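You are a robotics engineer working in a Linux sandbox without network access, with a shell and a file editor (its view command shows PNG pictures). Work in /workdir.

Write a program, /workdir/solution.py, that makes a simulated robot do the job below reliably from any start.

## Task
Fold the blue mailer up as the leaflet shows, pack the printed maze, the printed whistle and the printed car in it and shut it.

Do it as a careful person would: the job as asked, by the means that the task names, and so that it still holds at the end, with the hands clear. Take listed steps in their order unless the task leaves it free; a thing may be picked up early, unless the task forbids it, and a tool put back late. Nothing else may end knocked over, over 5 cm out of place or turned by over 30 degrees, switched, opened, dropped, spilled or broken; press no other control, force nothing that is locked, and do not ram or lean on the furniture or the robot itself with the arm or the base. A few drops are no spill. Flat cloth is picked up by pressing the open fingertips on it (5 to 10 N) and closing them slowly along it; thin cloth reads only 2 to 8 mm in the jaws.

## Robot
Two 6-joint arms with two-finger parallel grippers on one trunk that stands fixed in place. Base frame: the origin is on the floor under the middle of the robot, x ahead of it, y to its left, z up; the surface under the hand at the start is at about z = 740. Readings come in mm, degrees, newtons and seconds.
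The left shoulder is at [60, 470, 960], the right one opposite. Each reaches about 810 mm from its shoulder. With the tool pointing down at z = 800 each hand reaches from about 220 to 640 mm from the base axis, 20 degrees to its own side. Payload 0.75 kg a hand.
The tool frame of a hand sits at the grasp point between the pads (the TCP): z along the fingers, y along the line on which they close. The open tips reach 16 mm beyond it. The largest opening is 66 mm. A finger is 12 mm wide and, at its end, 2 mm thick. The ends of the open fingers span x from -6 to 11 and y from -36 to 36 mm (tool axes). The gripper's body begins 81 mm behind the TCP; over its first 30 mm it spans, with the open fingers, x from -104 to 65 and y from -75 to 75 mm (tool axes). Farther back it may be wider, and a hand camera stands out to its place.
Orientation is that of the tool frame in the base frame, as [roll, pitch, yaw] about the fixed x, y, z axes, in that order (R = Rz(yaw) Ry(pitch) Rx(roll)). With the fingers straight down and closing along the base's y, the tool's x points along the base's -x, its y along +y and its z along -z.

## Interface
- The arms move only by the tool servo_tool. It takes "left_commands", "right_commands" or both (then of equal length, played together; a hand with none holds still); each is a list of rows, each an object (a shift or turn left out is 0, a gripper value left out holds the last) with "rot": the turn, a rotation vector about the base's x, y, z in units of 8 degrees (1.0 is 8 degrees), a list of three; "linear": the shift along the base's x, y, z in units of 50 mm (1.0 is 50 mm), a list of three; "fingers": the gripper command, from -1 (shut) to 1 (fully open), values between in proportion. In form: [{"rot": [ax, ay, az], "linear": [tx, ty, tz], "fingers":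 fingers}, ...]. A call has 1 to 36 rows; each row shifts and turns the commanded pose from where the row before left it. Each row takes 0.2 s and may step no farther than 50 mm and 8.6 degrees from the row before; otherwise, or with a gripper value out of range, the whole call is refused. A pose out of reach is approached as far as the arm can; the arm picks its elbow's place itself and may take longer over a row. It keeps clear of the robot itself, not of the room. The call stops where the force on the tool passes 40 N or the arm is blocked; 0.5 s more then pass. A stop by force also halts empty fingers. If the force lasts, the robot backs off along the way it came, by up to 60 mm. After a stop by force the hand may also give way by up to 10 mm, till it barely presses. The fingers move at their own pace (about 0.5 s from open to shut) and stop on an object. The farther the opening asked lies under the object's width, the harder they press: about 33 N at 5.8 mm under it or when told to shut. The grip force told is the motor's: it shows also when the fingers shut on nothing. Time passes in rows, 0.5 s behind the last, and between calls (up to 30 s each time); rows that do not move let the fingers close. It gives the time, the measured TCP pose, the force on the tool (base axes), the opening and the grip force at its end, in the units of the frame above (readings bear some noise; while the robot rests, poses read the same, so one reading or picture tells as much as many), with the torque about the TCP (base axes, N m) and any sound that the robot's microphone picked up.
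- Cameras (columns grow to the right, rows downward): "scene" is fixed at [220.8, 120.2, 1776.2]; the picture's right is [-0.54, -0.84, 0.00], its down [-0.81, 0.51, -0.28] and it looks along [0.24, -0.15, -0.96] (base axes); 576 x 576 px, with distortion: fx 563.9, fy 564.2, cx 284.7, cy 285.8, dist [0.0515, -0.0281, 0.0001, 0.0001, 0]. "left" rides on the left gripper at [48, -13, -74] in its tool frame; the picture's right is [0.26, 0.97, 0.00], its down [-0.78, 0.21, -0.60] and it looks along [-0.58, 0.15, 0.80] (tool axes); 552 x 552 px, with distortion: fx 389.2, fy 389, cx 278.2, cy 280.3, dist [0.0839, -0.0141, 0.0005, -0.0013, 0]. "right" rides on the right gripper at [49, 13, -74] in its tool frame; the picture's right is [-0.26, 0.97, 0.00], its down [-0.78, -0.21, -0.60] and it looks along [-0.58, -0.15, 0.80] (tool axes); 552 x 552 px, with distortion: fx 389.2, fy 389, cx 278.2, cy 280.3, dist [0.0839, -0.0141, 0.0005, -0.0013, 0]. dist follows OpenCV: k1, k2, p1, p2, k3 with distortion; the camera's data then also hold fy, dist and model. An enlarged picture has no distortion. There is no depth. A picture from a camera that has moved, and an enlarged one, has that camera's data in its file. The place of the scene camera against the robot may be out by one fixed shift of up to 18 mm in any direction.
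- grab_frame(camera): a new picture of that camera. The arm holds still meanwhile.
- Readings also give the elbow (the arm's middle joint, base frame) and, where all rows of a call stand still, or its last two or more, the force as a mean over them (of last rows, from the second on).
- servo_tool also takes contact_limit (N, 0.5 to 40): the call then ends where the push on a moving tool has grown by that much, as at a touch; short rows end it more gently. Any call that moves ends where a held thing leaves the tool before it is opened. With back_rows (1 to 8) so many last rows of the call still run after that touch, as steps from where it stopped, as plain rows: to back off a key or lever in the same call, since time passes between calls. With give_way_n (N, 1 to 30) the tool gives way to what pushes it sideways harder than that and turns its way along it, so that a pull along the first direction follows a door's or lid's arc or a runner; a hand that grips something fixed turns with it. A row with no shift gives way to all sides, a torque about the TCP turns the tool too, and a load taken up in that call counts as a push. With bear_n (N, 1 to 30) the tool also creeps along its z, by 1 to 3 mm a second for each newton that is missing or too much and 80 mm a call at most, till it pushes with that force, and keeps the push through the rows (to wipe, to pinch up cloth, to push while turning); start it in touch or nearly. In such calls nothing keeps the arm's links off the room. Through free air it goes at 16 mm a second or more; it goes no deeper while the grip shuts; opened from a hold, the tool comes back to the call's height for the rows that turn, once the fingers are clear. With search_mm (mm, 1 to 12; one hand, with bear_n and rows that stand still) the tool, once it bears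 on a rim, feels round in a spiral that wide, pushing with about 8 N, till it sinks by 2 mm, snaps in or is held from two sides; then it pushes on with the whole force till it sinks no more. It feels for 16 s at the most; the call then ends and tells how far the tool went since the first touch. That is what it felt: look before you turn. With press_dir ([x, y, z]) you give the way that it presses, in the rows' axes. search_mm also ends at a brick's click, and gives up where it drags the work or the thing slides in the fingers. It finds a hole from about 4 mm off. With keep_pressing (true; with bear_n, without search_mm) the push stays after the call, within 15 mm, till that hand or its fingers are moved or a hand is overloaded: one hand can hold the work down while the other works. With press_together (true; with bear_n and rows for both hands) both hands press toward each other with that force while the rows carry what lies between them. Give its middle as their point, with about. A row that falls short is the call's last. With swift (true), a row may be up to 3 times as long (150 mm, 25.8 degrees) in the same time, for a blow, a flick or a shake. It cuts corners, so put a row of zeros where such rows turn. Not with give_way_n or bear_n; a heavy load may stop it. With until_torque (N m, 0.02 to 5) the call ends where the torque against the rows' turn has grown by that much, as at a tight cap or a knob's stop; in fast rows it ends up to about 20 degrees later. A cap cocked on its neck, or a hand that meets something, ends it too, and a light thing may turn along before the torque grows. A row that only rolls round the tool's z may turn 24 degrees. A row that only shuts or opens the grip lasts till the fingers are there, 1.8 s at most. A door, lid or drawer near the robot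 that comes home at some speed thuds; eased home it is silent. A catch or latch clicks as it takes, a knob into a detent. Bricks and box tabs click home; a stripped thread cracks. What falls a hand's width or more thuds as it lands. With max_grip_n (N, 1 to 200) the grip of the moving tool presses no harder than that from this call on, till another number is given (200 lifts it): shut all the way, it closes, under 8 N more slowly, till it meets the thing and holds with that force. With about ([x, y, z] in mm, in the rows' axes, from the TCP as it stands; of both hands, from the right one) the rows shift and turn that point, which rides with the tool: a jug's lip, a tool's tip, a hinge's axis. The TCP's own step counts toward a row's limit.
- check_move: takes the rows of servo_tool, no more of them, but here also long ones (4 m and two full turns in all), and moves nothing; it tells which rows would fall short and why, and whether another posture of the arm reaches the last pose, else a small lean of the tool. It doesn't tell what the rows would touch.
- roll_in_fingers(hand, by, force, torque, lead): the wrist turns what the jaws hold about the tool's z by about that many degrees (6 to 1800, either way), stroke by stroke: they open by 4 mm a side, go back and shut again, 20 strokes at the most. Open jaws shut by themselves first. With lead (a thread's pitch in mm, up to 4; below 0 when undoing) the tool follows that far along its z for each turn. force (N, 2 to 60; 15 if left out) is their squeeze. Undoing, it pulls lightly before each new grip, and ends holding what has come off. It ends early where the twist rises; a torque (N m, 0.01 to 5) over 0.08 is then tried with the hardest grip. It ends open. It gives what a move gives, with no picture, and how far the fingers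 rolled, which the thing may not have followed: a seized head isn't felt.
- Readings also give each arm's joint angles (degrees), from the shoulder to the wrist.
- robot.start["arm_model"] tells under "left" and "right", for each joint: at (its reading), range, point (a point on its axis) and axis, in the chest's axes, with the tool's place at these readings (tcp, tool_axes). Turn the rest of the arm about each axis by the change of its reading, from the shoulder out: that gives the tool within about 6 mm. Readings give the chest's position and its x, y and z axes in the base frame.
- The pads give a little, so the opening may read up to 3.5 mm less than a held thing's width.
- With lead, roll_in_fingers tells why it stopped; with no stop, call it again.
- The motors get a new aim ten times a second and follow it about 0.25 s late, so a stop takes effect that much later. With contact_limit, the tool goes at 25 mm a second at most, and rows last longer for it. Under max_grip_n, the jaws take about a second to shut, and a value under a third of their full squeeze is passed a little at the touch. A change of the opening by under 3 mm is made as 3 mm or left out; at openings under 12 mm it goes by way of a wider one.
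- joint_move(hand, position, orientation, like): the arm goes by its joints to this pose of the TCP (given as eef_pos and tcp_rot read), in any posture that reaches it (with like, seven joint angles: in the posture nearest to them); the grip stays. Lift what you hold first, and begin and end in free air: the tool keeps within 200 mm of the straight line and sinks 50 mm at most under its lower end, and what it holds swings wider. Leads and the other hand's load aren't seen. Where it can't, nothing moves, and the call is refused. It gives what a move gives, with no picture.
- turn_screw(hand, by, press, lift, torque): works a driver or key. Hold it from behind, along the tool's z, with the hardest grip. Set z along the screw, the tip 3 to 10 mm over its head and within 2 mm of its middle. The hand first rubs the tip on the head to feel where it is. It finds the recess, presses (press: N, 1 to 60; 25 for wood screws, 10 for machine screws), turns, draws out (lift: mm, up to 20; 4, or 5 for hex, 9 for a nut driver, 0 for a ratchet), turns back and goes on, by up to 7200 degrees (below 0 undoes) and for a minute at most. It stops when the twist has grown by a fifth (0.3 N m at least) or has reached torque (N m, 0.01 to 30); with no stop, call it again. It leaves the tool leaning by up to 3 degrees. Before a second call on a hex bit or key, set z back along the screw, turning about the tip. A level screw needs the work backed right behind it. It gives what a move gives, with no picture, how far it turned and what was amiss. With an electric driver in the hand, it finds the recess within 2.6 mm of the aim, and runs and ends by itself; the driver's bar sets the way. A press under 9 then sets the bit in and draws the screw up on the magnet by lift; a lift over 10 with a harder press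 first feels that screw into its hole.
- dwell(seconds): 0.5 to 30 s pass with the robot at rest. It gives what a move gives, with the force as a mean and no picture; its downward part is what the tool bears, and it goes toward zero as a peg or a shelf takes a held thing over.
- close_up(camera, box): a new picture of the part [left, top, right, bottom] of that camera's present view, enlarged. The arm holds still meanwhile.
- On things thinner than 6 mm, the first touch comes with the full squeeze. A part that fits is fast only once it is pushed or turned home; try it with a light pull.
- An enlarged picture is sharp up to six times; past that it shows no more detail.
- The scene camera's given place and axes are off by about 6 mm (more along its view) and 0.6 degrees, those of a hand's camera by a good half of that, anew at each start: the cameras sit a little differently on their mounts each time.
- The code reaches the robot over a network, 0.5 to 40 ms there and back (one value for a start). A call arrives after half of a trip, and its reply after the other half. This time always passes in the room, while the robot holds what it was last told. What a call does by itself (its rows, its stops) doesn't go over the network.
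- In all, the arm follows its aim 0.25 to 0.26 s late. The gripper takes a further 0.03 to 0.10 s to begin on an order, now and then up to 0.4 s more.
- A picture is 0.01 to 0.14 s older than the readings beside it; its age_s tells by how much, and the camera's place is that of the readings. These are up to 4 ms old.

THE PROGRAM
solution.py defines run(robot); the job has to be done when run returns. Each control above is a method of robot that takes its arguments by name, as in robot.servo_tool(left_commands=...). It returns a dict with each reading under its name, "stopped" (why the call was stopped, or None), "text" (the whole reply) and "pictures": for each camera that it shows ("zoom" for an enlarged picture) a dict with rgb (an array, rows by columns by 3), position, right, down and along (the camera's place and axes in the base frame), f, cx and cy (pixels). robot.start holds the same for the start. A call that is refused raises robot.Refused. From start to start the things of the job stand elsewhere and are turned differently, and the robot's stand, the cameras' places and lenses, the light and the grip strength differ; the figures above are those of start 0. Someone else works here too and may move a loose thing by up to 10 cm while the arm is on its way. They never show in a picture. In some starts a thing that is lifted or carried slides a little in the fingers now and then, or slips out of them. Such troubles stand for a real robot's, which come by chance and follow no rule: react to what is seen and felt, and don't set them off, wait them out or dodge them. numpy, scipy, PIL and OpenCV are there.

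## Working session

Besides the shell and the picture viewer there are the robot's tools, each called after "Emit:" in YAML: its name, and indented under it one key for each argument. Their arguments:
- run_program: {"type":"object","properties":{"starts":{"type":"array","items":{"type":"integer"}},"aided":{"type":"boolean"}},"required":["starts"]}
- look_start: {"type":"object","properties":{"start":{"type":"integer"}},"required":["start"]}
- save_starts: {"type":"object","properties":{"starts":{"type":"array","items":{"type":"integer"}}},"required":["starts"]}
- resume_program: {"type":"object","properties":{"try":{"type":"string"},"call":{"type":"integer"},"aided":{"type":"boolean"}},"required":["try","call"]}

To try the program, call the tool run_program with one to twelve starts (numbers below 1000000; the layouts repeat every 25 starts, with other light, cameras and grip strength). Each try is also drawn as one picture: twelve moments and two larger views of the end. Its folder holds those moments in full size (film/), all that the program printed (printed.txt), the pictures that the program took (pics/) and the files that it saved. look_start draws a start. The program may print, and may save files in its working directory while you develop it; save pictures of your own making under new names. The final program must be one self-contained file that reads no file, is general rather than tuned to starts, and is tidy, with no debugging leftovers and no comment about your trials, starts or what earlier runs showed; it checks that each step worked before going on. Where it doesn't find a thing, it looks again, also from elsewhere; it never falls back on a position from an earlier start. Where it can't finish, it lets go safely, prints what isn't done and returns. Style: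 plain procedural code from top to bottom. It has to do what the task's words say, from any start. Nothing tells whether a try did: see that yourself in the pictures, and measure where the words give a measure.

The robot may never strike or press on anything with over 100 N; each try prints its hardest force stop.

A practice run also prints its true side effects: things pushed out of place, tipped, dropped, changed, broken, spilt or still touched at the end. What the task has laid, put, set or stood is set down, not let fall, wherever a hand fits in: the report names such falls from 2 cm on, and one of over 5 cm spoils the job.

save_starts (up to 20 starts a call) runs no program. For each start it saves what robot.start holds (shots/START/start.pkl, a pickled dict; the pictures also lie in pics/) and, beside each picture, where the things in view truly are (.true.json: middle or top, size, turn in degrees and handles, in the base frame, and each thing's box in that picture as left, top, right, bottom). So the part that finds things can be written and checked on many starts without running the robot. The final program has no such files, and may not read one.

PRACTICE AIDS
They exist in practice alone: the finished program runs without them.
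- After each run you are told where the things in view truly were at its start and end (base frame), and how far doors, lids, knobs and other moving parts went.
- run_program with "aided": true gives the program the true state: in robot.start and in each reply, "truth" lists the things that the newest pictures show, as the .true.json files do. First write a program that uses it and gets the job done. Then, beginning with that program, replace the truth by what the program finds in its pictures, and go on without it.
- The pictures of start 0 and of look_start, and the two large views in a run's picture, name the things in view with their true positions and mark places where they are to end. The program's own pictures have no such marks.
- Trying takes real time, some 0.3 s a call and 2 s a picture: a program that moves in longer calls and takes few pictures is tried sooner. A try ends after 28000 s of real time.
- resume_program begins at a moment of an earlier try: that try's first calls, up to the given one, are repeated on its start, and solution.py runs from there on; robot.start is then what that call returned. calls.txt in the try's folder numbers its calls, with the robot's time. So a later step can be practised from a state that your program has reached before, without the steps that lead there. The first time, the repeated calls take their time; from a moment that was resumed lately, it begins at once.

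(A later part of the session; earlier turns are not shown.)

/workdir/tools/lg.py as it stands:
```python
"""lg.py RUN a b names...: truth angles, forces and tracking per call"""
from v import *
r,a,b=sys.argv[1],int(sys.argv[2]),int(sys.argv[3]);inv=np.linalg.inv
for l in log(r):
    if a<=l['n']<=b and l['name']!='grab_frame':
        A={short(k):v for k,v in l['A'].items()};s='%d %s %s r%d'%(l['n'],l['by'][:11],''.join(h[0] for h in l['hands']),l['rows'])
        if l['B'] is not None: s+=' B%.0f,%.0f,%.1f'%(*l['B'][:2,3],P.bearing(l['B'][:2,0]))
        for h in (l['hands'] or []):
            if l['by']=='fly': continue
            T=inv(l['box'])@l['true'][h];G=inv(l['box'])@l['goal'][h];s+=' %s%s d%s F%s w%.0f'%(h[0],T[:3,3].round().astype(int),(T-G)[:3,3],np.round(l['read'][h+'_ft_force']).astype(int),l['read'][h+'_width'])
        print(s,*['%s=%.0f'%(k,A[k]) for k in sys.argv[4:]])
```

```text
truly, at the end (base frame, mm): blue mailer middle [397.0, -14.0, 741.0], turned -90.0 degrees; printed maze middle [412.0, -16.0, 751.0], turned -180.0 degrees; blue mailer inside top [401.0, -14.0, 743.0], turned -90.0 degrees; printed whistle middle [413.0, 35.0, 751.0], turned -17.0 degrees; printed car middle [410.0, -66.0, 752.0], turned -179.0 degrees; transfer tape middle [285.0, 330.0, 750.0], turned -99.0 degrees; blue mailer right wall top middle [398.0, -105.0, 807.0], turned to 80.7 degrees (shut 90.0, open 0.0); blue mailer right outer wall middle [398.0, -108.0, 774.0], turned to 89.6 degrees (shut 90.0, open 0.0); blue mailer right inner wall middle [398.0, -101.0, 776.0], turned to 98.6 degrees (shut 90.0, open 0.0); blue mailer right lid wing middle [399.0, -94.0, 780.0], turned to 94.9 degrees (shut 90.0, open 0.0); blue mailer left wall top middle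 [397.0, 76.0, 806.0], turned to 93.9 degrees (shut 90.0, open 0.0); blue mailer left outer wall middle [397.0, 79.0, 774.0], turned to 89.6 degrees (shut 90.0, open 0.0); blue mailer left front ear middle [364.0, 76.0, 773.0], turned to 89.5 degrees (shut 90.0, open 0.0); blue mailer left inner wall middle [397.0, 72.0, 774.0], turned to 85.5 degrees (shut 90.0, open 0.0); blue mailer left lid wing middle [397.0, 66.0, 780.0], turned to 95.0 degrees (shut 90.0, open 0.0); blue mailer lid middle [398.0, -14.0, 804.0], turned to 91.1 degrees (shut 90.0, open 0.0)
truly, parts that move: blue mailer left inner wall turns from 90 (shut) to 0 (open) degrees: 0 at the start, 0 to 109.7 on the way, 85.5 at the end; blue mailer left wall top turns from 90 (shut) to 0 (open) degrees: 0 at the start, -0.4 to 99.6 on the way, 93.9 at the end; blue mailer left front ear turns from 90 (shut) to 0 (open) degrees: -0 at the start, -27.8 to 151.7 on the way, 89.5 at the end; blue mailer left outer wall turns from 90 (shut) to 0 (open) degrees: -0 at the start, -0.2 to 90.4 on the way, 89.6 at the end; blue mailer front wall turns from 90 (shut) to 0 (open) degrees: 0 at the start, 0 to 148.4 on the way, 89.2 at the end; blue mailer right front ear turns from 90 (shut) to 0 (open) degrees: -0 at the start, -27.8 to 153.6 on the way, 89.5 at the end; blue mailer right outer wall turns from 90 (shut) to 0 (open) degrees: -0 at the start, -0.1 to 90.4 on the way, 89.6 at the end; blue mailer left back ear turns from 90 (shut) to 0 (open) degrees: 0 at the start, -27.4 to 151.7 on the way, 89.5 at the end
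ok

start 33: the program ran to its end; ended at 1539 s after 637 calls; force stops 0; side effects: none; picture: runs/086_start33/film.png
truly, at the start (base frame, mm): blue mailer middle [362.0, -28.0, 741.0], turned -52.0 degrees; printed maze middle [298.0, 242.0, 748.0], turned -149.0 degrees; blue mailer inside top [365.0, -25.0, 743.0], turned -52.0 degrees; printed whistle middle [643.0, 206.0, 748.0], turned -44.0 degrees; printed car middle [457.0, 259.0, 749.0], turned -139.0 degrees; transfer tape middle [285.0, 330.0, 750.0], turned -99.0 degrees; blue mailer front wall middle [290.0, -84.0, 741.0], turned to 0.0 degrees (shut 90.0, open 0.0); blue mailer right front ear middle [362.0, -175.0, 741.0], turned to -0.0 degrees (shut 90.0, open 0.0); blue mailer right outer wall middle [439.0, -127.0, 741.0], turned to -0.0 degrees (shut 90.0, open 0.0); blue mailer left lid wing middle [440.0, 168.0, 741.0], turned to 0.0 degrees (shut 90.0, open 0.0); blue mailer back wall middle [434.0, 29.0, 741.0], turned to -0.0 degrees (shut 90.0, open 0.0); blue mailer left front ear middle [219.0, 9.0, 741.0], turned to -0.0 degrees (shut 90.0, open 0.0); blue mailer right wall top middle [461.0, -155.0, 741.0], turned to 0.0 degrees (shut 90.0, open 0.0); blue mailer left outer wall middle [284.0, 72.0, 741.0], turned to -0.0 degrees (shut 90.0, open 0.0); blue mailer right back ear middle [504.0, -64.0, 741.0], turned to 0.0 degrees (shut 90.0, open 0.0); blue mailer right inner wall middle [483.0, -183.0, 741.0], turned to 0.0 degrees (shut 90.0, open 0.0)
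truly, at the end (base frame, mm): blue mailer middle [383.0, -13.0, 741.0], turned -90.0 degrees; printed maze middle [399.0, -13.0, 751.0], turned 180.0 degrees; blue mailer inside top [387.0, -13.0, 743.0], turned -90.0 degrees; printed whistle middle [402.0, 38.0, 751.0], turned -16.0 degrees; printed car middle [398.0, -64.0, 752.0], turned -179.0 degrees; transfer tape middle [285.0, 330.0, 750.0], turned -99.0 degrees; blue mailer right wall top middle [383.0, -103.0, 807.0], turned to 80.8 degrees (shut 90.0, open 0.0); blue mailer right outer wall middle [383.0, -107.0, 774.0], turned to 89.6 degrees (shut 90.0, open 0.0); blue mailer right inner wall middle [383.0, -100.0, 776.0], turned to 98.5 degrees (shut 90.0, open 0.0); blue mailer right lid wing middle [384.0, -93.0, 780.0], turned to 94.6 degrees (shut 90.0, open 0.0); blue mailer left wall top middle [383.0, 77.0, 807.0], turned to 88.4 degrees (shut 90.0, open 0.0); blue mailer left outer wall middle [383.0, 80.0, 774.0], turned to 89.6 degrees (shut 90.0, open 0.0); blue mailer left front ear middle [350.0, 77.0, 773.0], turned to 89.5 degrees (shut 90.0, open 0.0); blue mailer left inner wall middle [383.0, 73.0, 775.0], turned to 91.0 degrees (shut 90.0, open 0.0); blue mailer left lid wing middle [384.0, 67.0, 780.0], turned to 93.8 degrees (shut 90.0, open 0.0); blue mailer lid middle [384.0, -13.0, 804.0], turned to 91.2 degrees (shut 90.0, open 0.0)
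truly, parts that move: blue mailer front wall turns from 90 (shut) to 0 (open) degrees: 0 at the start, 0 to 148.9 on the way, 89.3 at the end; blue mailer right front ear turns from 90 (shut) to 0 (open) degrees: -0 at the start, -29.8 to 155.4 on the way, 89.5 at the end; blue mailer right outer wall turns from 90 (shut) to 0 (open) degrees: -0 at the start, -0.1 to 90.4 on the way, 89.6 at the end; blue mailer left lid wing turns from 90 (shut) to 0 (open) degrees: 0 at the start, 0 to 161.4 on the way, 93.8 at the end; blue mailer back wall turns from 90 (shut) to 0 (open) degrees: -0 at the start, -0.1 to 139.8 on the way, 91.1 at the end; blue mailer left front ear turns from 90 (shut) to 0 (open) degrees: -0 at the start, -29.8 to 150 on the way, 89.5 at the end; blue mailer right wall top turns from 90 (shut) to 0 (open) degrees: 0 at the start, 0 to 99.4 on the way, 80.8 at the end; blue mailer left outer wall turns from 90 (shut) to 0 (open) degrees: -0 at the start, -0.2 to 90.4 on the way, 89.6 at the end
ok

start 34: the program ran to its end; ended at 1544 s after 625 calls; force stops 0; side effects: none; picture: runs/086_start34/film.png
truly, at the start (base frame, mm): blue mailer middle [314.0, -104.0, 741.0], turned -69.0 degrees; printed maze middle [513.0, 267.0, 748.0], turned -174.0 degrees; blue mailer inside top [318.0, -102.0, 743.0], turned -69.0 degrees; printed whistle middle [623.0, 76.0, 748.0], turned -42.0 degrees; printed car middle [412.0, 225.0, 749.0], turned -132.0 degrees; blue mailer back wall middle [400.0, -71.0, 741.0], turned to -0.0 degrees (shut 90.0, open 0.0); blue mailer front wall middle [228.0, -136.0, 741.0], turned to 0.0 degrees (shut 90.0, open 0.0); blue mailer right outer wall middle [358.0, -221.0, 741.0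], turned to -0.0 degrees (shut 90.0, open 0.0); blue mailer right back ear middle [439.0, -181.0, 741.0], turned to 0.0 degrees (shut 90.0, open 0.0); blue mailer left outer wall middle [269.0, 14.0, 741.0], turned to -0.0 degrees (shut 90.0, open 0.0); blue mailer left back ear middle [357.0, 37.0, 741.0], turned to 0.0 degrees (shut 90.0, open 0.0); blue mailer right wall top middle [371.0, -255.0, 741.0], turned to 0.0 degrees (shut 90.0, open 0.0); blue mailer lid middle [484.0, -40.0, 741.0], turned to -0.0 degrees (shut 90.0, open 0.0); blue mailer right front ear middle [270.0, -244.0, 741.0], turned to -0.0 degrees (shut 90.0, open 0.0); transfer tape middle [285.0, 230.0, 750.0], turned -99.0 degrees; blue mailer left front ear middle [189.0, -26.0, 741.0], turned to -0.0 degrees (shut 90.0, open 0.0)
truly, at the end (base frame, mm): blue mailer middle [391.0, -15.0, 741.0], turned -90.0 degrees; printed maze middle [406.0, -15.0, 751.0], turned 180.0 degrees; blue mailer inside top [395.0, -15.0, 743.0], turned -90.0 degrees; printed whistle middle [402.0, 43.0, 751.0], turned 164.0 degrees; printed car middle [404.0, -66.0, 752.0], turned -179.0 degrees; transfer tape middle [285.0, 230.0, 750.0], turned -99.0 degrees; blue mailer right wall top middle [391.0, -105.0, 807.0], turned to 80.9 degrees (shut 90.0, open 0.0); blue mailer right outer wall middle [391.0, -108.0, 774.0], turned to 89.6 degrees (shut 90.0, open 0.0); blue mailer right front ear middle [358.0, -105.0, 773.0], turned to 89.5 degrees (shut 90.0, open 0.0); blue mailer right inner wall middle [391.0, -101.0, 776.0], turned to 98.4 degrees (shut 90.0, open 0.0); blue mailer right lid wing middle [392.0, -94.0, 780.0], turned to 97.6 degrees (shut 90.0, open 0.0); blue mailer right back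 ear middle [423.0, -105.0, 772.0], turned to 89.5 degrees (shut 90.0, open 0.0); blue mailer left wall top middle [391.0, 75.0, 807.0], turned to 89.4 degrees (shut 90.0, open 0.0); blue mailer left outer wall middle [391.0, 79.0, 774.0], turned to 89.6 degrees (shut 90.0, open 0.0); blue mailer left inner wall middle [391.0, 72.0, 775.0], turned to 89.9 degrees (shut 90.0, open 0.0); blue mailer left lid wing middle [391.0, 64.0, 780.0], turned to 96.9 degrees (shut 90.0, open 0.0)
truly, parts that move: blue mailer back wall turns from 90 (shut) to 0 (open) degrees: -0 at the start, -0.1 to 92.3 on the way, 91.1 at the end; blue mailer front wall turns from 90 (shut) to 0 (open) degrees: 0 at the start, 0 to 148.2 on the way, 89.2 at the end; blue mailer right outer wall turns from 90 (shut) to 0 (open) degrees: -0 at the start, -0.1 to 90.4 on the way, 89.6 at the end; blue mailer right back ear turns from 90 (shut) to 0 (open) degrees: 0 at the start, -21.2 to 154.4 on the way, 89.5 at the end; blue mailer left outer wall turns from 90 (shut) to 0 (open) degrees: -0 at the start, -0.1 to 90.4 on the way, 89.6 at the end; blue mailer left back ear turns from 90 (shut) to 0 (open) degrees: 0 at the start, -21.2 to 153.6 on the way, 89.5 at the end; blue mailer right wall top turns from 90 (shut) to 0 (open) degrees: 0 at the start, 0 to 99.5 on the way, 80.9 at the end; blue mailer lid turns from 90 (shut) to 0 (open) degrees: -0 at the start, -4.1 to 91.2 on the way, 91.1 at the end
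ok

start 35: the program ran to its end; ended at 1536 s after 644 calls; force stops 0; side effects: none; picture: runs/086_start35/film.png
truly, at the start (base frame, mm): blue mailer middle [342.0, -88.0, 741.0], turned -102.0 degrees; printed maze middle [323.0, 220.0, 748.0], turned 169.0 degrees; blue mailer inside top [346.0, -89.0, 743.0], turned -102.0 degrees; printed whistle middle [500.0, 135.0, 748.0], turned -52.0 degrees; printed car middle [460.0, 279.0, 749.0], turned -128.0 degrees; blue mailer back wall middle [432.0, -107.0, 741.0], turned to -0.0 degrees (shut 90.0, open 0.0); blue mailer front wall middle [253.0, -69.0, 741.0], turned to 0.0 degrees (shut 90.0, open 0.0); blue mailer left outer wall middle [369.0, 35.0, 741.0], turned to -0.0 degrees (shut 90.0, open 0.0); transfer tape middle [285.0, 330.0, 750.0], turned -99.0 degrees; blue mailer left back ear middle [455.0, 7.0, 741.0], turned to 0.0 degrees (shut 90.0, open 0.0); blue mailer left front ear middle [278.0, 45.0, 741.0], turned to -0.0 degrees (shut 90.0, open 0.0); blue mailer left wall top middle [376.0, 71.0, 741.0], turned to 0.0 degrees (shut 90.0, open 0.0); blue mailer right outer wall middle [316.0, -211.0, 741.0], turned to -0.0 degrees (shut 90.0, open 0.0); blue mailer right back ear middle [406.0, -220.0, 741.0], turned to 0.0 degrees (shut 90.0, open 0.0); blue mailer right front ear middle [230.0, -183.0, 741.0], turned to -0.0 degrees (shut 90.0, open 0.0); blue mailer left inner wall middle [383.0, 105.0, 741.0], turned to 0.0 degrees (shut 90.0, open 0.0)
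truly, at the end (base frame, mm): blue mailer middle [397.0, -21.0, 741.0], turned -90.0 degrees; printed maze middle [412.0, -20.0, 751.0], turned -180.0 degrees; blue mailer inside top [401.0, -21.0, 743.0], turned -90.0 degrees; printed whistle middle [418.0, 30.0, 751.0], turned -14.0 degrees; printed car middle [411.0, -73.0, 752.0], turned -178.0 degrees; transfer tape middle [285.0, 330.0, 750.0], turned -99.0 degrees; blue mailer right wall top middle [396.0, -111.0, 807.0], turned to 81.1 degrees (shut 90.0, open 0.0); blue mailer right outer wall middle [396.0, -114.0, 774.0], turned to 89.6 degrees (shut 90.0, open 0.0); blue mailer right inner wall middle [397.0, -107.0, 776.0], turned to 98.1 degrees (shut 90.0, open 0.0); blue mailer right lid wing middle [397.0, -101.0, 780.0], turned to 93.3 degrees (shut 90.0, open 0.0); blue mailer left wall top middle [397.0, 69.0, 807.0], turned to 81.1 degrees (shut 90.0, open 0.0); blue mailer left outer wall middle [397.0, 73.0, 774.0], turned to 89.6 degrees (shut 90.0, open 0.0); blue mailer left front ear middle [364.0, 69.0, 773.0], turned to 89.8 degrees (shut 90.0, open 0.0); blue mailer left inner wall middle [397.0, 65.0, 776.0], turned to 98.2 degrees (shut 90.0, open 0.0); blue mailer left lid wing middle [398.0, 58.0, 780.0], turned to 97.6 degrees (shut 90.0, open 0.0); blue mailer lid middle [397.0, -21.0, 804.0], turned to 91.3 degrees (shut 90.0, open 0.0)
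truly, parts that move: blue mailer back wall turns from 90 (shut) to 0 (open) degrees: -0 at the start, -0.1 to 139.6 on the way, 91 at the end; blue mailer front wall turns from 90 (shut) to 0 (open) degrees: 0 at the start, 0 to 148.1 on the way, 89.3 at the end; blue mailer left outer wall turns from 90 (shut) to 0 (open) degrees: -0 at the start, -0.2 to 90.5 on the way, 89.6 at the end; blue mailer left back ear turns from 90 (shut) to 0 (open) degrees: 0 at the start, -24.5 to 150.1 on the way, 89.5 at the end; blue mailer left front ear turns from 90 (shut) to 0 (open) degrees: -0 at the start, -27.8 to 158.4 on the way, 89.8 at the end; blue mailer left wall top turns from 90 (shut) to 0 (open) degrees: 0 at the start, -0.3 to 99.1 on the way, 81.1 at the end; blue mailer right outer wall turns from 90 (shut) to 0 (open) degrees: -0 at the start, -0.1 to 90.4 on the way, 89.6 at the end; blue mailer right back ear turns from 90 (shut) to 0 (open) degrees: 0 at the start, -24.5 to 150.4 on the way, 89.5 at the end
ok

start 37: the program ran to its end; ended at 1528 s after 632 calls; force stops 0; side effects: none; picture: runs/086_start37/film.png
truly, at the start (base frame, mm): blue mailer middle [303.0, -90.0, 741.0], turned -52.0 degrees; printed maze middle [410.0, 249.0, 748.0], turned -173.0 degrees; blue mailer inside top [306.0, -88.0, 743.0], turned -52.0 degrees; printed whistle middle [606.0, 104.0, 748.0], turned -78.0 degrees; printed car middle [505.0, 206.0, 749.0], turned 166.0 degrees; blue mailer back wall middle [375.0, -33.0, 741.0], turned to -0.0 degrees (shut 90.0, open 0.0); blue mailer right outer wall middle [381.0, -189.0, 741.0], turned to -0.0 degrees (shut 90.0, open 0.0); blue mailer right back ear middle [446.0, -125.0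, 741.0], turned to 0.0 degrees (shut 90.0, open 0.0); blue mailer front wall middle [231.0, -147.0, 741.0], turned to 0.0 degrees (shut 90.0, open 0.0); blue mailer left back ear middle [301.0, 57.0, 741.0], turned to 0.0 degrees (shut 90.0, open 0.0); blue mailer left outer wall middle [225.0, 9.0, 741.0], turned to -0.0 degrees (shut 90.0, open 0.0); blue mailer lid middle [445.0, 22.0, 741.0], turned to -0.0 degrees (shut 90.0, open 0.0); blue mailer right wall top middle [403.0, -217.0, 741.0], turned to 0.0 degrees (shut 90.0, open 0.0); blue mailer right front ear middle [304.0, -237.0, 741.0], turned to -0.0 degrees (shut 90.0, open 0.0); transfer tape middle [285.0, 230.0, 750.0], turned -99.0 degrees; blue mailer right lid wing middle [511.0, -60.0, 741.0], turned to 0.0 degrees (shut 90.0, open 0.0)
truly, at the end (base frame, mm): blue mailer middle [390.0, -21.0, 741.0], turned -91.0 degrees; printed maze middle [405.0, -22.0, 751.0], turned 179.0 degrees; blue mailer inside top [394.0, -21.0, 743.0], turned -91.0 degrees; printed whistle middle [409.0, 30.0, 751.0], turned -20.0 degrees; printed car middle [403.0, -74.0, 752.0], turned 180.0 degrees; transfer tape middle [285.0, 230.0, 750.0], turned -99.0 degrees; blue mailer right wall top middle [388.0, -111.0, 807.0], turned to 80.9 degrees (shut 90.0, open 0.0); blue mailer right outer wall middle [388.0, -114.0, 774.0], turned to 89.6 degrees (shut 90.0, open 0.0); blue mailer right inner wall middle [388.0, -107.0, 776.0], turned to 98.4 degrees (shut 90.0, open 0.0); blue mailer right lid wing middle [389.0, -100.0, 780.0], turned to 97.1 degrees (shut 90.0, open 0.0); blue mailer left wall top middle [391.0, 69.0, 807.0], turned to 86.0 degrees (shut 90.0, open 0.0); blue mailer left outer wall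 middle [391.0, 73.0, 774.0], turned to 89.6 degrees (shut 90.0, open 0.0); blue mailer left front ear middle [358.0, 70.0, 773.0], turned to 89.6 degrees (shut 90.0, open 0.0); blue mailer left inner wall middle [391.0, 65.0, 775.0], turned to 93.3 degrees (shut 90.0, open 0.0); blue mailer left lid wing middle [391.0, 60.0, 780.0], turned to 93.7 degrees (shut 90.0, open 0.0); blue mailer lid middle [390.0, -21.0, 804.0], turned to 91.2 degrees (shut 90.0, open 0.0)
truly, parts that move: blue mailer back wall turns from 90 (shut) to 0 (open) degrees: -0 at the start, -0.1 to 140.2 on the way, 91.1 at the end; blue mailer right outer wall turns from 90 (shut) to 0 (open) degrees: -0 at the start, -0.1 to 90.4 on the way, 89.6 at the end; blue mailer right back ear turns from 90 (shut) to 0 (open) degrees: 0 at the start, -27.8 to 152.7 on the way, 89.5 at the end; blue mailer front wall turns from 90 (shut) to 0 (open) degrees: 0 at the start, 0 to 149.5 on the way, 89.3 at the end; blue mailer left back ear turns from 90 (shut) to 0 (open) degrees: 0 at the start, -27.8 to 152.2 on the way, 89.5 at the end; blue mailer left outer wall turns from 90 (shut) to 0 (open) degrees: -0 at the start, -0.2 to 90.4 on the way, 89.6 at the end; blue mailer lid turns from 90 (shut) to 0 (open) degrees: -0 at the start, -4.1 to 91.2 on the way, 91.2 at the end; blue mailer right wall top turns from 90 (shut) to 0 (open) degrees: 0 at the start, 0 to 99.3 on the way, 80.9 at the end
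ok

start 38: the program ran to its end; ended at 1542 s after 627 calls; force stops 0; side effects: none; picture: runs/086_start38/film.png
truly, at the start (base frame, mm): blue mailer middle [238.0, -60.0, 741.0], turned -107.0 degrees; printed maze middle [374.0, 218.0, 748.0], turned -160.0 degrees; blue mailer inside top [242.0, -61.0, 743.0], turned -107.0 degrees; printed whistle middle [515.0, 20.0, 748.0], turned -36.0 degrees; printed car middle [468.0, 289.0, 749.0], turned 177.0 degrees; blue mailer back wall middle [326.0, -86.0, 741.0], turned to -0.0 degrees (shut 90.0, open 0.0); blue mailer right back ear middle [292.0, -197.0, 741.0], turned to 0.0 degrees (shut 90.0, open 0.0); blue mailer left back ear middle [358.0, 26.0, 741.0], turned to 0.0 degrees (shut 90.0, open 0.0); tape tray middle [655.0, 280.0, 754.0], turned 168.0 degrees; blue mailer right outer wall middle [202.0, -181.0, 741.0], turned to -0.0 degrees (shut 90.0, open 0.0); blue mailer lid middle [412.0, -112.0, 741.0], turned to -0.0 degrees (shut 90.0, open 0.0); blue mailer left outer wall middle [274.0, 61.0, 741.0], turned to -0.0 degrees (shut 90.0, open 0.0); blue mailer front wall middle [151.0, -34.0, 741.0], turned to 0.0 degrees (shut 90.0, open 0.0); blue mailer right wall top middle [192.0, -215.0, 741.0], turned to 0.0 degrees (shut 90.0, open 0.0); blue mailer left wall top middle [284.0, 95.0, 741.0], turned to 0.0 degrees (shut 90.0, open 0.0); blue mailer right lid wing middle [382.0, -214.0, 741.0], turned to 0.0 degrees (shut 90.0, open 0.0)
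truly, at the end (base frame, mm): blue mailer middle [393.0, -13.0, 741.0], turned -89.0 degrees; printed maze middle [408.0, -16.0, 751.0], turned -179.0 degrees; blue mailer inside top [397.0, -13.0, 743.0], turned -89.0 degrees; printed whistle middle [411.0, 36.0, 751.0], turned -16.0 degrees; printed car middle [407.0, -68.0, 752.0], turned -179.0 degrees; transfer tape middle [235.0, 280.0, 750.0], turned -99.0 degrees; blue mailer right wall top middle [394.0, -103.0, 807.0], turned to 81.9 degrees (shut 90.0, open 0.0); blue mailer right outer wall middle [394.0, -107.0, 774.0], turned to 89.6 degrees (shut 90.0, open 0.0); blue mailer right inner wall middle [394.0, -100.0, 775.0], turned to 97.4 degrees (shut 90.0, open 0.0); blue mailer right lid wing middle [395.0, -93.0, 780.0], turned to 95.0 degrees (shut 90.0, open 0.0); blue mailer left wall top middle [392.0, 77.0, 807.0], turned to 90.1 degrees (shut 90.0, open 0.0); blue mailer left outer wall middle [392.0, 80.0, 774.0], turned to 89.6 degrees (shut 90.0, open 0.0); blue mailer left front ear middle [359.0, 77.0, 773.0], turned to 89.5 degrees (shut 90.0, open 0.0); blue mailer left inner wall middle [392.0, 73.0, 775.0], turned to 89.3 degrees (shut 90.0, open 0.0); blue mailer left lid wing middle [393.0, 67.0, 780.0], turned to 95.4 degrees (shut 90.0, open 0.0); blue mailer lid middle [393.0, -13.0, 804.0], turned to 91.2 degrees (shut 90.0, open 0.0)
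truly, parts that move: blue mailer back wall turns from 90 (shut) to 0 (open) degrees: -0 at the start, -0.1 to 139.6 on the way, 91.1 at the end; blue mailer right back ear turns from 90 (shut) to 0 (open) degrees: 0 at the start, -23.5 to 151.8 on the way, 89.5 at the end; blue mailer left back ear turns from 90 (shut) to 0 (open) degrees: 0 at the start, -23.5 to 153.8 on the way, 89.5 at the end; blue mailer right outer wall turns from 90 (shut) to 0 (open) degrees: -0 at the start, -0.1 to 90.4 on the way, 89.6 at the end; blue mailer lid turns from 90 (shut) to 0 (open) degrees: -0 at the start, -4.1 to 91.2 on the way, 91.2 at the end; blue mailer left outer wall turns from 90 (shut) to 0 (open) degrees: -0 at the start, -0.1 to 90.4 on the way, 89.6 at the end; blue mailer front wall turns from 90 (shut) to 0 (open) degrees: 0 at the start, 0 to 148.1 on the way, 89.3 at the end; blue mailer right wall top turns from 90 (shut) to 0 (open) degrees: 0 at the start, 0 to 99.6 on the way, 81.9 at the end
ok

start 40: the program ran to its end; ended at 1621 s after 679 calls; force stops 0; side effects: none; picture: runs/086_start40/film.png
truly, at the start (base frame, mm): blue mailer middle [304.0, -137.0, 741.0], turned -89.0 degrees; printed maze middle [382.0, 263.0, 748.0], turned -157.0 degrees; blue mailer inside top [308.0, -137.0, 743.0], turned -89.0 degrees; printed whistle middle [569.0, 77.0, 748.0], turned -37.0 degrees; printed car middle [356.0, 168.0, 749.0], turned -134.0 degrees; blue mailer back wall middle [395.0, -136.0, 741.0], turned to -0.0 degrees (shut 90.0, open 0.0); transfer tape middle [235.0, 280.0, 750.0], turned -99.0 degrees; blue mailer left inner wall middle [301.0, 60.0, 741.0], turned to 0.0 degrees (shut 90.0, open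 0.0); blue mailer front wall middle [213.0, -139.0, 741.0], turned to 0.0 degrees (shut 90.0, open 0.0); blue mailer right outer wall middle [306.0, -263.0, 741.0], turned to -0.0 degrees (shut 90.0, open 0.0); blue mailer right back ear middle [396.0, -252.0, 741.0], turned to 0.0 degrees (shut 90.0, open 0.0); blue mailer left outer wall middle [302.0, -11.0, 741.0], turned to -0.0 degrees (shut 90.0, open 0.0); blue mailer left wall top middle [301.0, 25.0, 741.0], turned to 0.0 degrees (shut 90.0, open 0.0); blue mailer left back ear middle [392.0, -20.0, 741.0], turned to 0.0 degrees (shut 90.0, open 0.0); blue mailer right wall top middle [306.0, -299.0, 741.0], turned to 0.0 degrees (shut 90.0, open 0.0); blue mailer right front ear middle [216.0, -255.0, 741.0], turned to -0.0 degrees (shut 90.0, open 0.0)
truly, at the end (base frame, mm): blue mailer middle [393.0, -16.0, 741.0], turned -90.0 degrees; printed maze middle [407.0, -16.0, 751.0], turned -179.0 degrees; blue mailer inside top [397.0, -16.0, 743.0], turned -90.0 degrees; printed whistle middle [411.0, 36.0, 751.0], turned -17.0 degrees; printed car middle [408.0, -67.0, 752.0], turned -179.0 degrees; transfer tape middle [235.0, 280.0, 750.0], turned -99.0 degrees; blue mailer right wall top middle [393.0, -106.0, 807.0], turned to 81.1 degrees (shut 90.0, open 0.0); blue mailer right outer wall middle [393.0, -109.0, 774.0], turned to 89.6 degrees (shut 90.0, open 0.0); blue mailer right inner wall middle [393.0, -102.0, 776.0], turned to 98.2 degrees (shut 90.0, open 0.0); blue mailer right lid wing middle [394.0, -94.0, 780.0], turned to 98.6 degrees (shut 90.0, open 0.0); blue mailer left wall top middle [392.0, 74.0, 806.0], turned to 91.5 degrees (shut 90.0, open 0.0); blue mailer left outer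 wall middle [392.0, 78.0, 774.0], turned to 89.6 degrees (shut 90.0, open 0.0); blue mailer left front ear middle [359.0, 74.0, 773.0], turned to 89.5 degrees (shut 90.0, open 0.0); blue mailer left inner wall middle [392.0, 70.0, 774.0], turned to 87.8 degrees (shut 90.0, open 0.0); blue mailer left lid wing middle [393.0, 64.0, 780.0], turned to 96.1 degrees (shut 90.0, open 0.0); blue mailer lid middle [393.0, -16.0, 804.0], turned to 91.5 degrees (shut 90.0, open 0.0)
truly, parts that move: blue mailer back wall turns from 90 (shut) to 0 (open) degrees: -0 at the start, -0.1 to 139.6 on the way, 90.8 at the end; blue mailer left inner wall turns from 90 (shut) to 0 (open) degrees: 0 at the start, 0 to 109.7 on the way, 87.8 at the end; blue mailer front wall turns from 90 (shut) to 0 (open) degrees: 0 at the start, 0 to 149.3 on the way, 89.6 at the end; blue mailer right outer wall turns from 90 (shut) to 0 (open) degrees: -0 at the start, -0.1 to 90.4 on the way, 89.6 at the end; blue mailer right back ear turns from 90 (shut) to 0 (open) degrees: 0 at the start, -22.8 to 154.5 on the way, 89.5 at the end; blue mailer left outer wall turns from 90 (shut) to 0 (open) degrees: -0 at the start, -0.1 to 90.4 on the way, 89.6 at the end; blue mailer left wall top turns from 90 (shut) to 0 (open) degrees: 0 at the start, -0.4 to 99.3 on the way, 91.5 at the end; blue mailer left back ear turns from 90 (shut) to 0 (open) degrees: 0 at the start, -22.8 to 153.8 on the way, 89.5 at the end
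ok
```

```bash
cd /workdir; python3 tools/ev.py 086 | grep -v "slip\|close:" | cut -c1-260; python3 tools/lg.py 086,25 590 612 "left top" "left inner" "right top" "right inner" lid 2>&1 | cut -c1-200 | tail -30
```

```text
086_start25 == step 13 call 610 t 1489 real 912 ['misfit 0.32'] | drag x2, straighten back x1, straighten front x1, flatten_wing right x1
086_start26 == step 13 call 666 t 1574 real 983 ['misfit 0.56'] | set_aside maze x2, recover x1, drag x3, straighten back x1, straighten front x1, latch_side left x1, flatten_wing right x1
     SETBACK 82 set_aside the maze is not in the fingers
086_start27 == step 13 call 621 t 1514 real 893 ['misfit 0.35'] | drag x2, straighten back x1, straighten front x1, flatten_wing right x1
086_start29 == step 13 call 665 t 1593 real 921 ['misfit 0.38'] | drag x4, lift_lid x2, straighten back x1, straighten front x1, flatten_wing right x1
086_start31 == step 13 call 629 t 1516 real 918 ['misfit 0.48'] | drag x3, straighten back x1, straighten front x1, flatten_wing right x1
086_start32 == step 13 call 651 t 1564 real 939 ['misfit 0.30'] | drag x3, straighten back x1, straighten front x1, latch_side left x1, flatten_wing right x1
086_start33 == step 13 call 637 t 1538 real 922 ['misfit 0.46'] | drag x3, straighten back x1, straighten front x1, flatten_wing right x1
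086_start34 == step 13 call 625 t 1544 real 925 ['misfit 0.43'] | drag x3, straighten back x1, straighten front x1, flatten_wing right x1
086_start35 == step 13 call 644 t 1536 real 938 ['misfit 0.59'] | drag x3, straighten back x1, straighten front x1, flatten_wing right x1, pry_side right x2
086_start37 == step 13 call 632 t 1528 real 935 ['misfit 0.38'] | drag x3, straighten back x1, straighten front x1, flatten_wing right x1
086_start38 == step 13 call 627 t 1542 real 934 ['misfit 0.36'] | drag x3, straighten back x1, straighten front x1, flatten_wing right x1
086_start40 == step 13 call 679 t 1621 real 979 ['misfit 0.57'] | set_aside maze x2, recover x1, drag x2, straighten back x1, straighten front x1, flatten_wing right x1, reseat_lid x2
     SETBACK 80 set_aside the maze is not in the fingers
Traceback (most recent call last):
  File "/workdir/tools/lg.py", line 11, in <module>
    print(s,*['%s=%.0f'%(k,A[k]) for k in sys.argv[4:]])
                           ~^^^
KeyError: 'left top'
```

View /workdir/runs/086_start31/film.png

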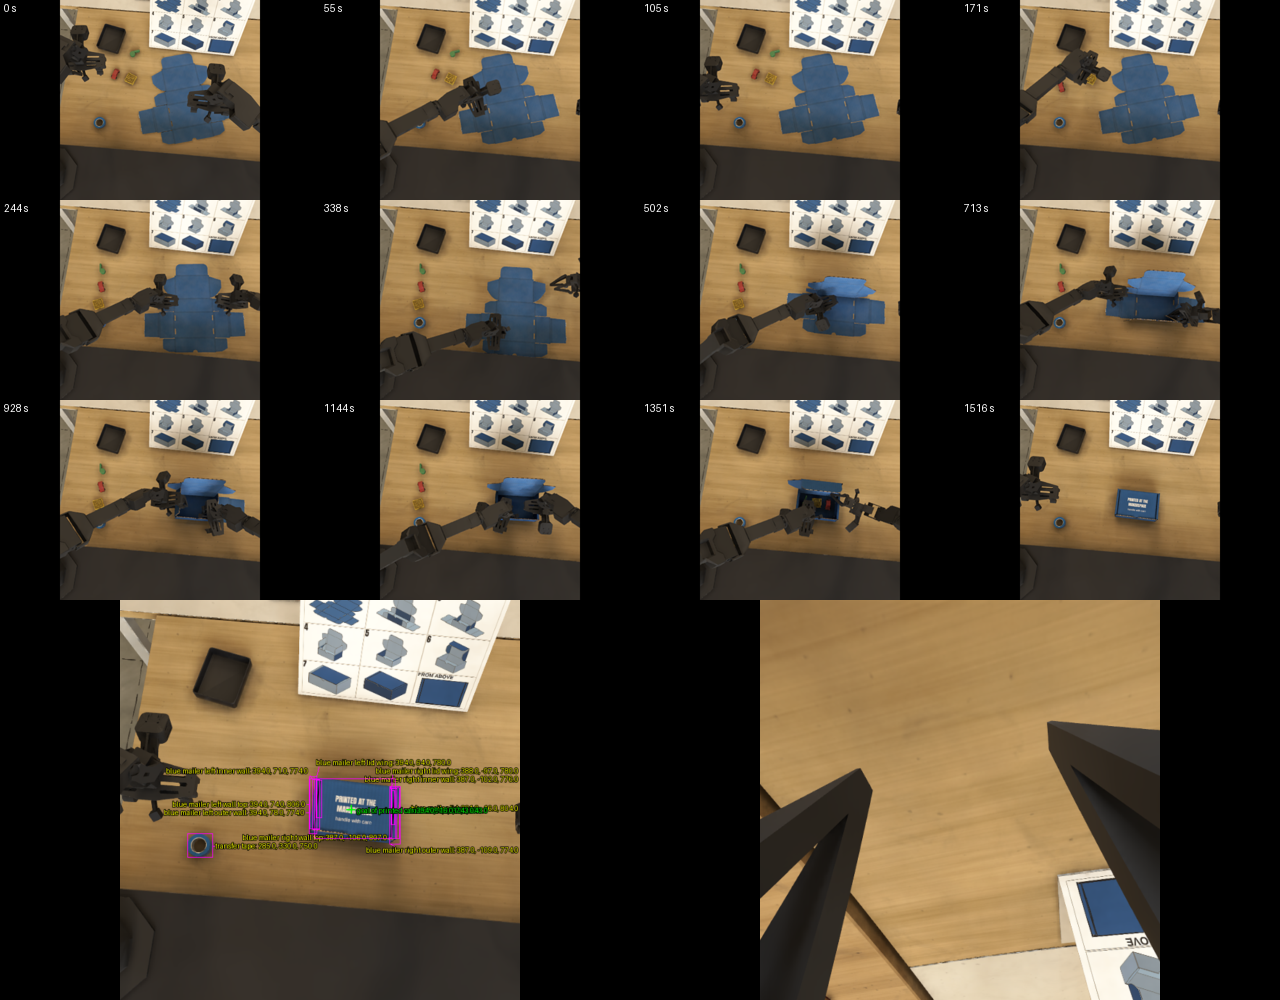

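```bash
cd /workdir && tail -22 runs/086_start40/out.txt | cut -c1-200; echo; sed -n '/step 1 /,/step 2 /p' runs/086_start40/out.txt | cut -c1-170;  sed -n '/step 1 /,/step 2 /p' runs/086_start26/out.txt | cut -c1-170; python3 tools/lg.py 086,25 590 612 topL innerL topR innerR lid wingL 2>&1 | cut -c1-20,100-200 | tail -30
```

```text
   554 see 0.81 394,-13,0.3 e2,2,0.3 earBL=93(90)
   566 see 0.76 394,-13,0.3 e2,2,0.3 tuck=63 earBL=93(90)
566 fold_wing right
    close 569 fold_wing r.cube/wingR=-1
   576 see 0.84 395,-13,0.1 e3,1,0.1 lid=-1(-4) earBL=93(90) wingR=97(99)
576 fold_wing left
   590 see 0.69 395,-15,0.7 e3,-1,0.6 lid=-1 earBL=93(90)
    close 594 fold_wing l.cube/wingL=-1
   601 see 0.85 396,-16,0.4 e4,-1,0.4 lid=-1(-4) earBL=93(90) wingL=94(96)
== step 12 call 601 t 1401 real 854
601 close_lid
   614 see 0.82 394,-12,0.5 e3,2,0.5 lid=-2 topL=80(87) innerL=98(93) earBL=93(90)
    close 617 close_lid r.rail/tuck=-1
    618 STOP stopped in row 5 (right hand): the held thing left the tool; the commanded pose is now the measured one ['close_lid', 'press_lid']
   630 see 0.81 394,-15,0.5 e2,2,0.7 lid=76 tuck=101 topL=80(91) innerL=98(88) earBL=93(90)
630 reseat_lid
   642 see 0.70 394,-15,0.6 e2,1,0.5 topL=80(91) innerL=98(88) earBL=93(90)
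   654 see 0.80 394,-14,0.4 e2,2,0.4 lid=84(92) tuck=121(88) topL=80(91) innerL=98(88) earBL=93(90)
654 reseat_lid
   666 see 0.85 394,-15,0.4 e2,1,0.4 lid=85(91) tuck=121(88) topL=80(92) innerL=98(88) earBL=93(90)
   678 see 0.88 395,-14,0.6 e2,2,0.5 lid=98(92) tuck=82(88) outerL=84(90) topL=78(92) innerL=97(88) earBL=93(90)
== step 13 call 679 t 1621 real 979

== step 1 call 40 t 85 real 87
40 set_aside car
   44 car [359. 168.] 45 [24. 52.] [356.0, 168.0, 749.0] -134.0 0
   57 car [454. 352.] 25 [24. 52.] [451.0, 349.0, 749.0] -155.0 0
57 set_aside whistle
   59 whistle [562.  87.] -21 [25. 50.] [569.0, 77.0, 748.0] -37.0 0
   72 whistle [536. 354.] 24 [26. 50.] [545.0, 352.0, 748.0] 7.0 0
72 set_aside maze
   74 maze [385. 264.] 113 [48. 48.] [382.0, 263.0, 748.0] -157.0 0
    SETBACK 80 set_aside the maze is not in the fingers
80 recover
82 set_aside maze
   86 maze [320. 283.] 113 [48. 49.] [318.0, 282.0, 748.0] -157.0 0
   99 maze [532. 271.] 25 [47. 47.] [529.0, 268.0, 748.0] -155.0 0
== step 2 call 100 t 184 real 137
== step 1 call 42 t 105 real 96
42 set_aside car
   46 car [581. 174.] 11 [24. 52.] [578.0, 177.0, 749.0] -169.0 0
   59 car [454. 354.] 25 [24. 52.] [450.0, 356.0, 749.0] -155.0 0
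59 set_aside whistle
   61 whistle [597.  63.] -70 [25. 53.] [596.0, 57.0, 748.0] -87.0 0
   74 whistle [542. 354.] -155 [26. 52.] [526.0, 356.0, 748.0] -172.0 0
74 set_aside maze
   76 maze [403. 266.] 90 [46. 48.] [400.0, 268.0, 748.0] 179.0 0
    SETBACK 82 set_aside the maze is not in the fingers
82 recover
84 set_aside maze
   88 maze [478. 226.] 90 [47. 47.] [473.0, 228.0, 748.0] 180.0 0
   101 maze [375. 350.] 116 [48. 48.] [371.0, 353.0, 748.0] -154.0 0
== step 2 call 102 t 216 real 153
590 bear_down l r2 BpR=82 innerR=98 lid=-1 wingL=96
591 bear l r2 B387,- innerR=98 lid=-1 wingL=96
592 bear l r2 B387,- innerR=98 lid=-1 wingL=96
593 fly r r9 B387,-1
595 fly r r6 B387,-1
597 fly r r19 B387,-
598 close_lid r r4 B82 innerR=98 lid=-0 wingL=96
599 close_lid r r36 9 topR=82 innerR=98 lid=71 wingL=96
600 press_lid r r10 9 topR=82 innerR=98 lid=90 wingL=96
601 press_lid r r2 B topR=82 innerR=98 lid=91 wingL=96
602 press_lid  r0 B3
603 press_lid r r9 B topR=82 innerR=98 lid=91 wingL=96
604 retreat l r13 B3opR=82 innerR=98 lid=91 wingL=96
605 fly l r24 B387,-
606 fly r r18 B387,-
608 fly r r12 B387,-
610 fly r r9 B387,-9
```

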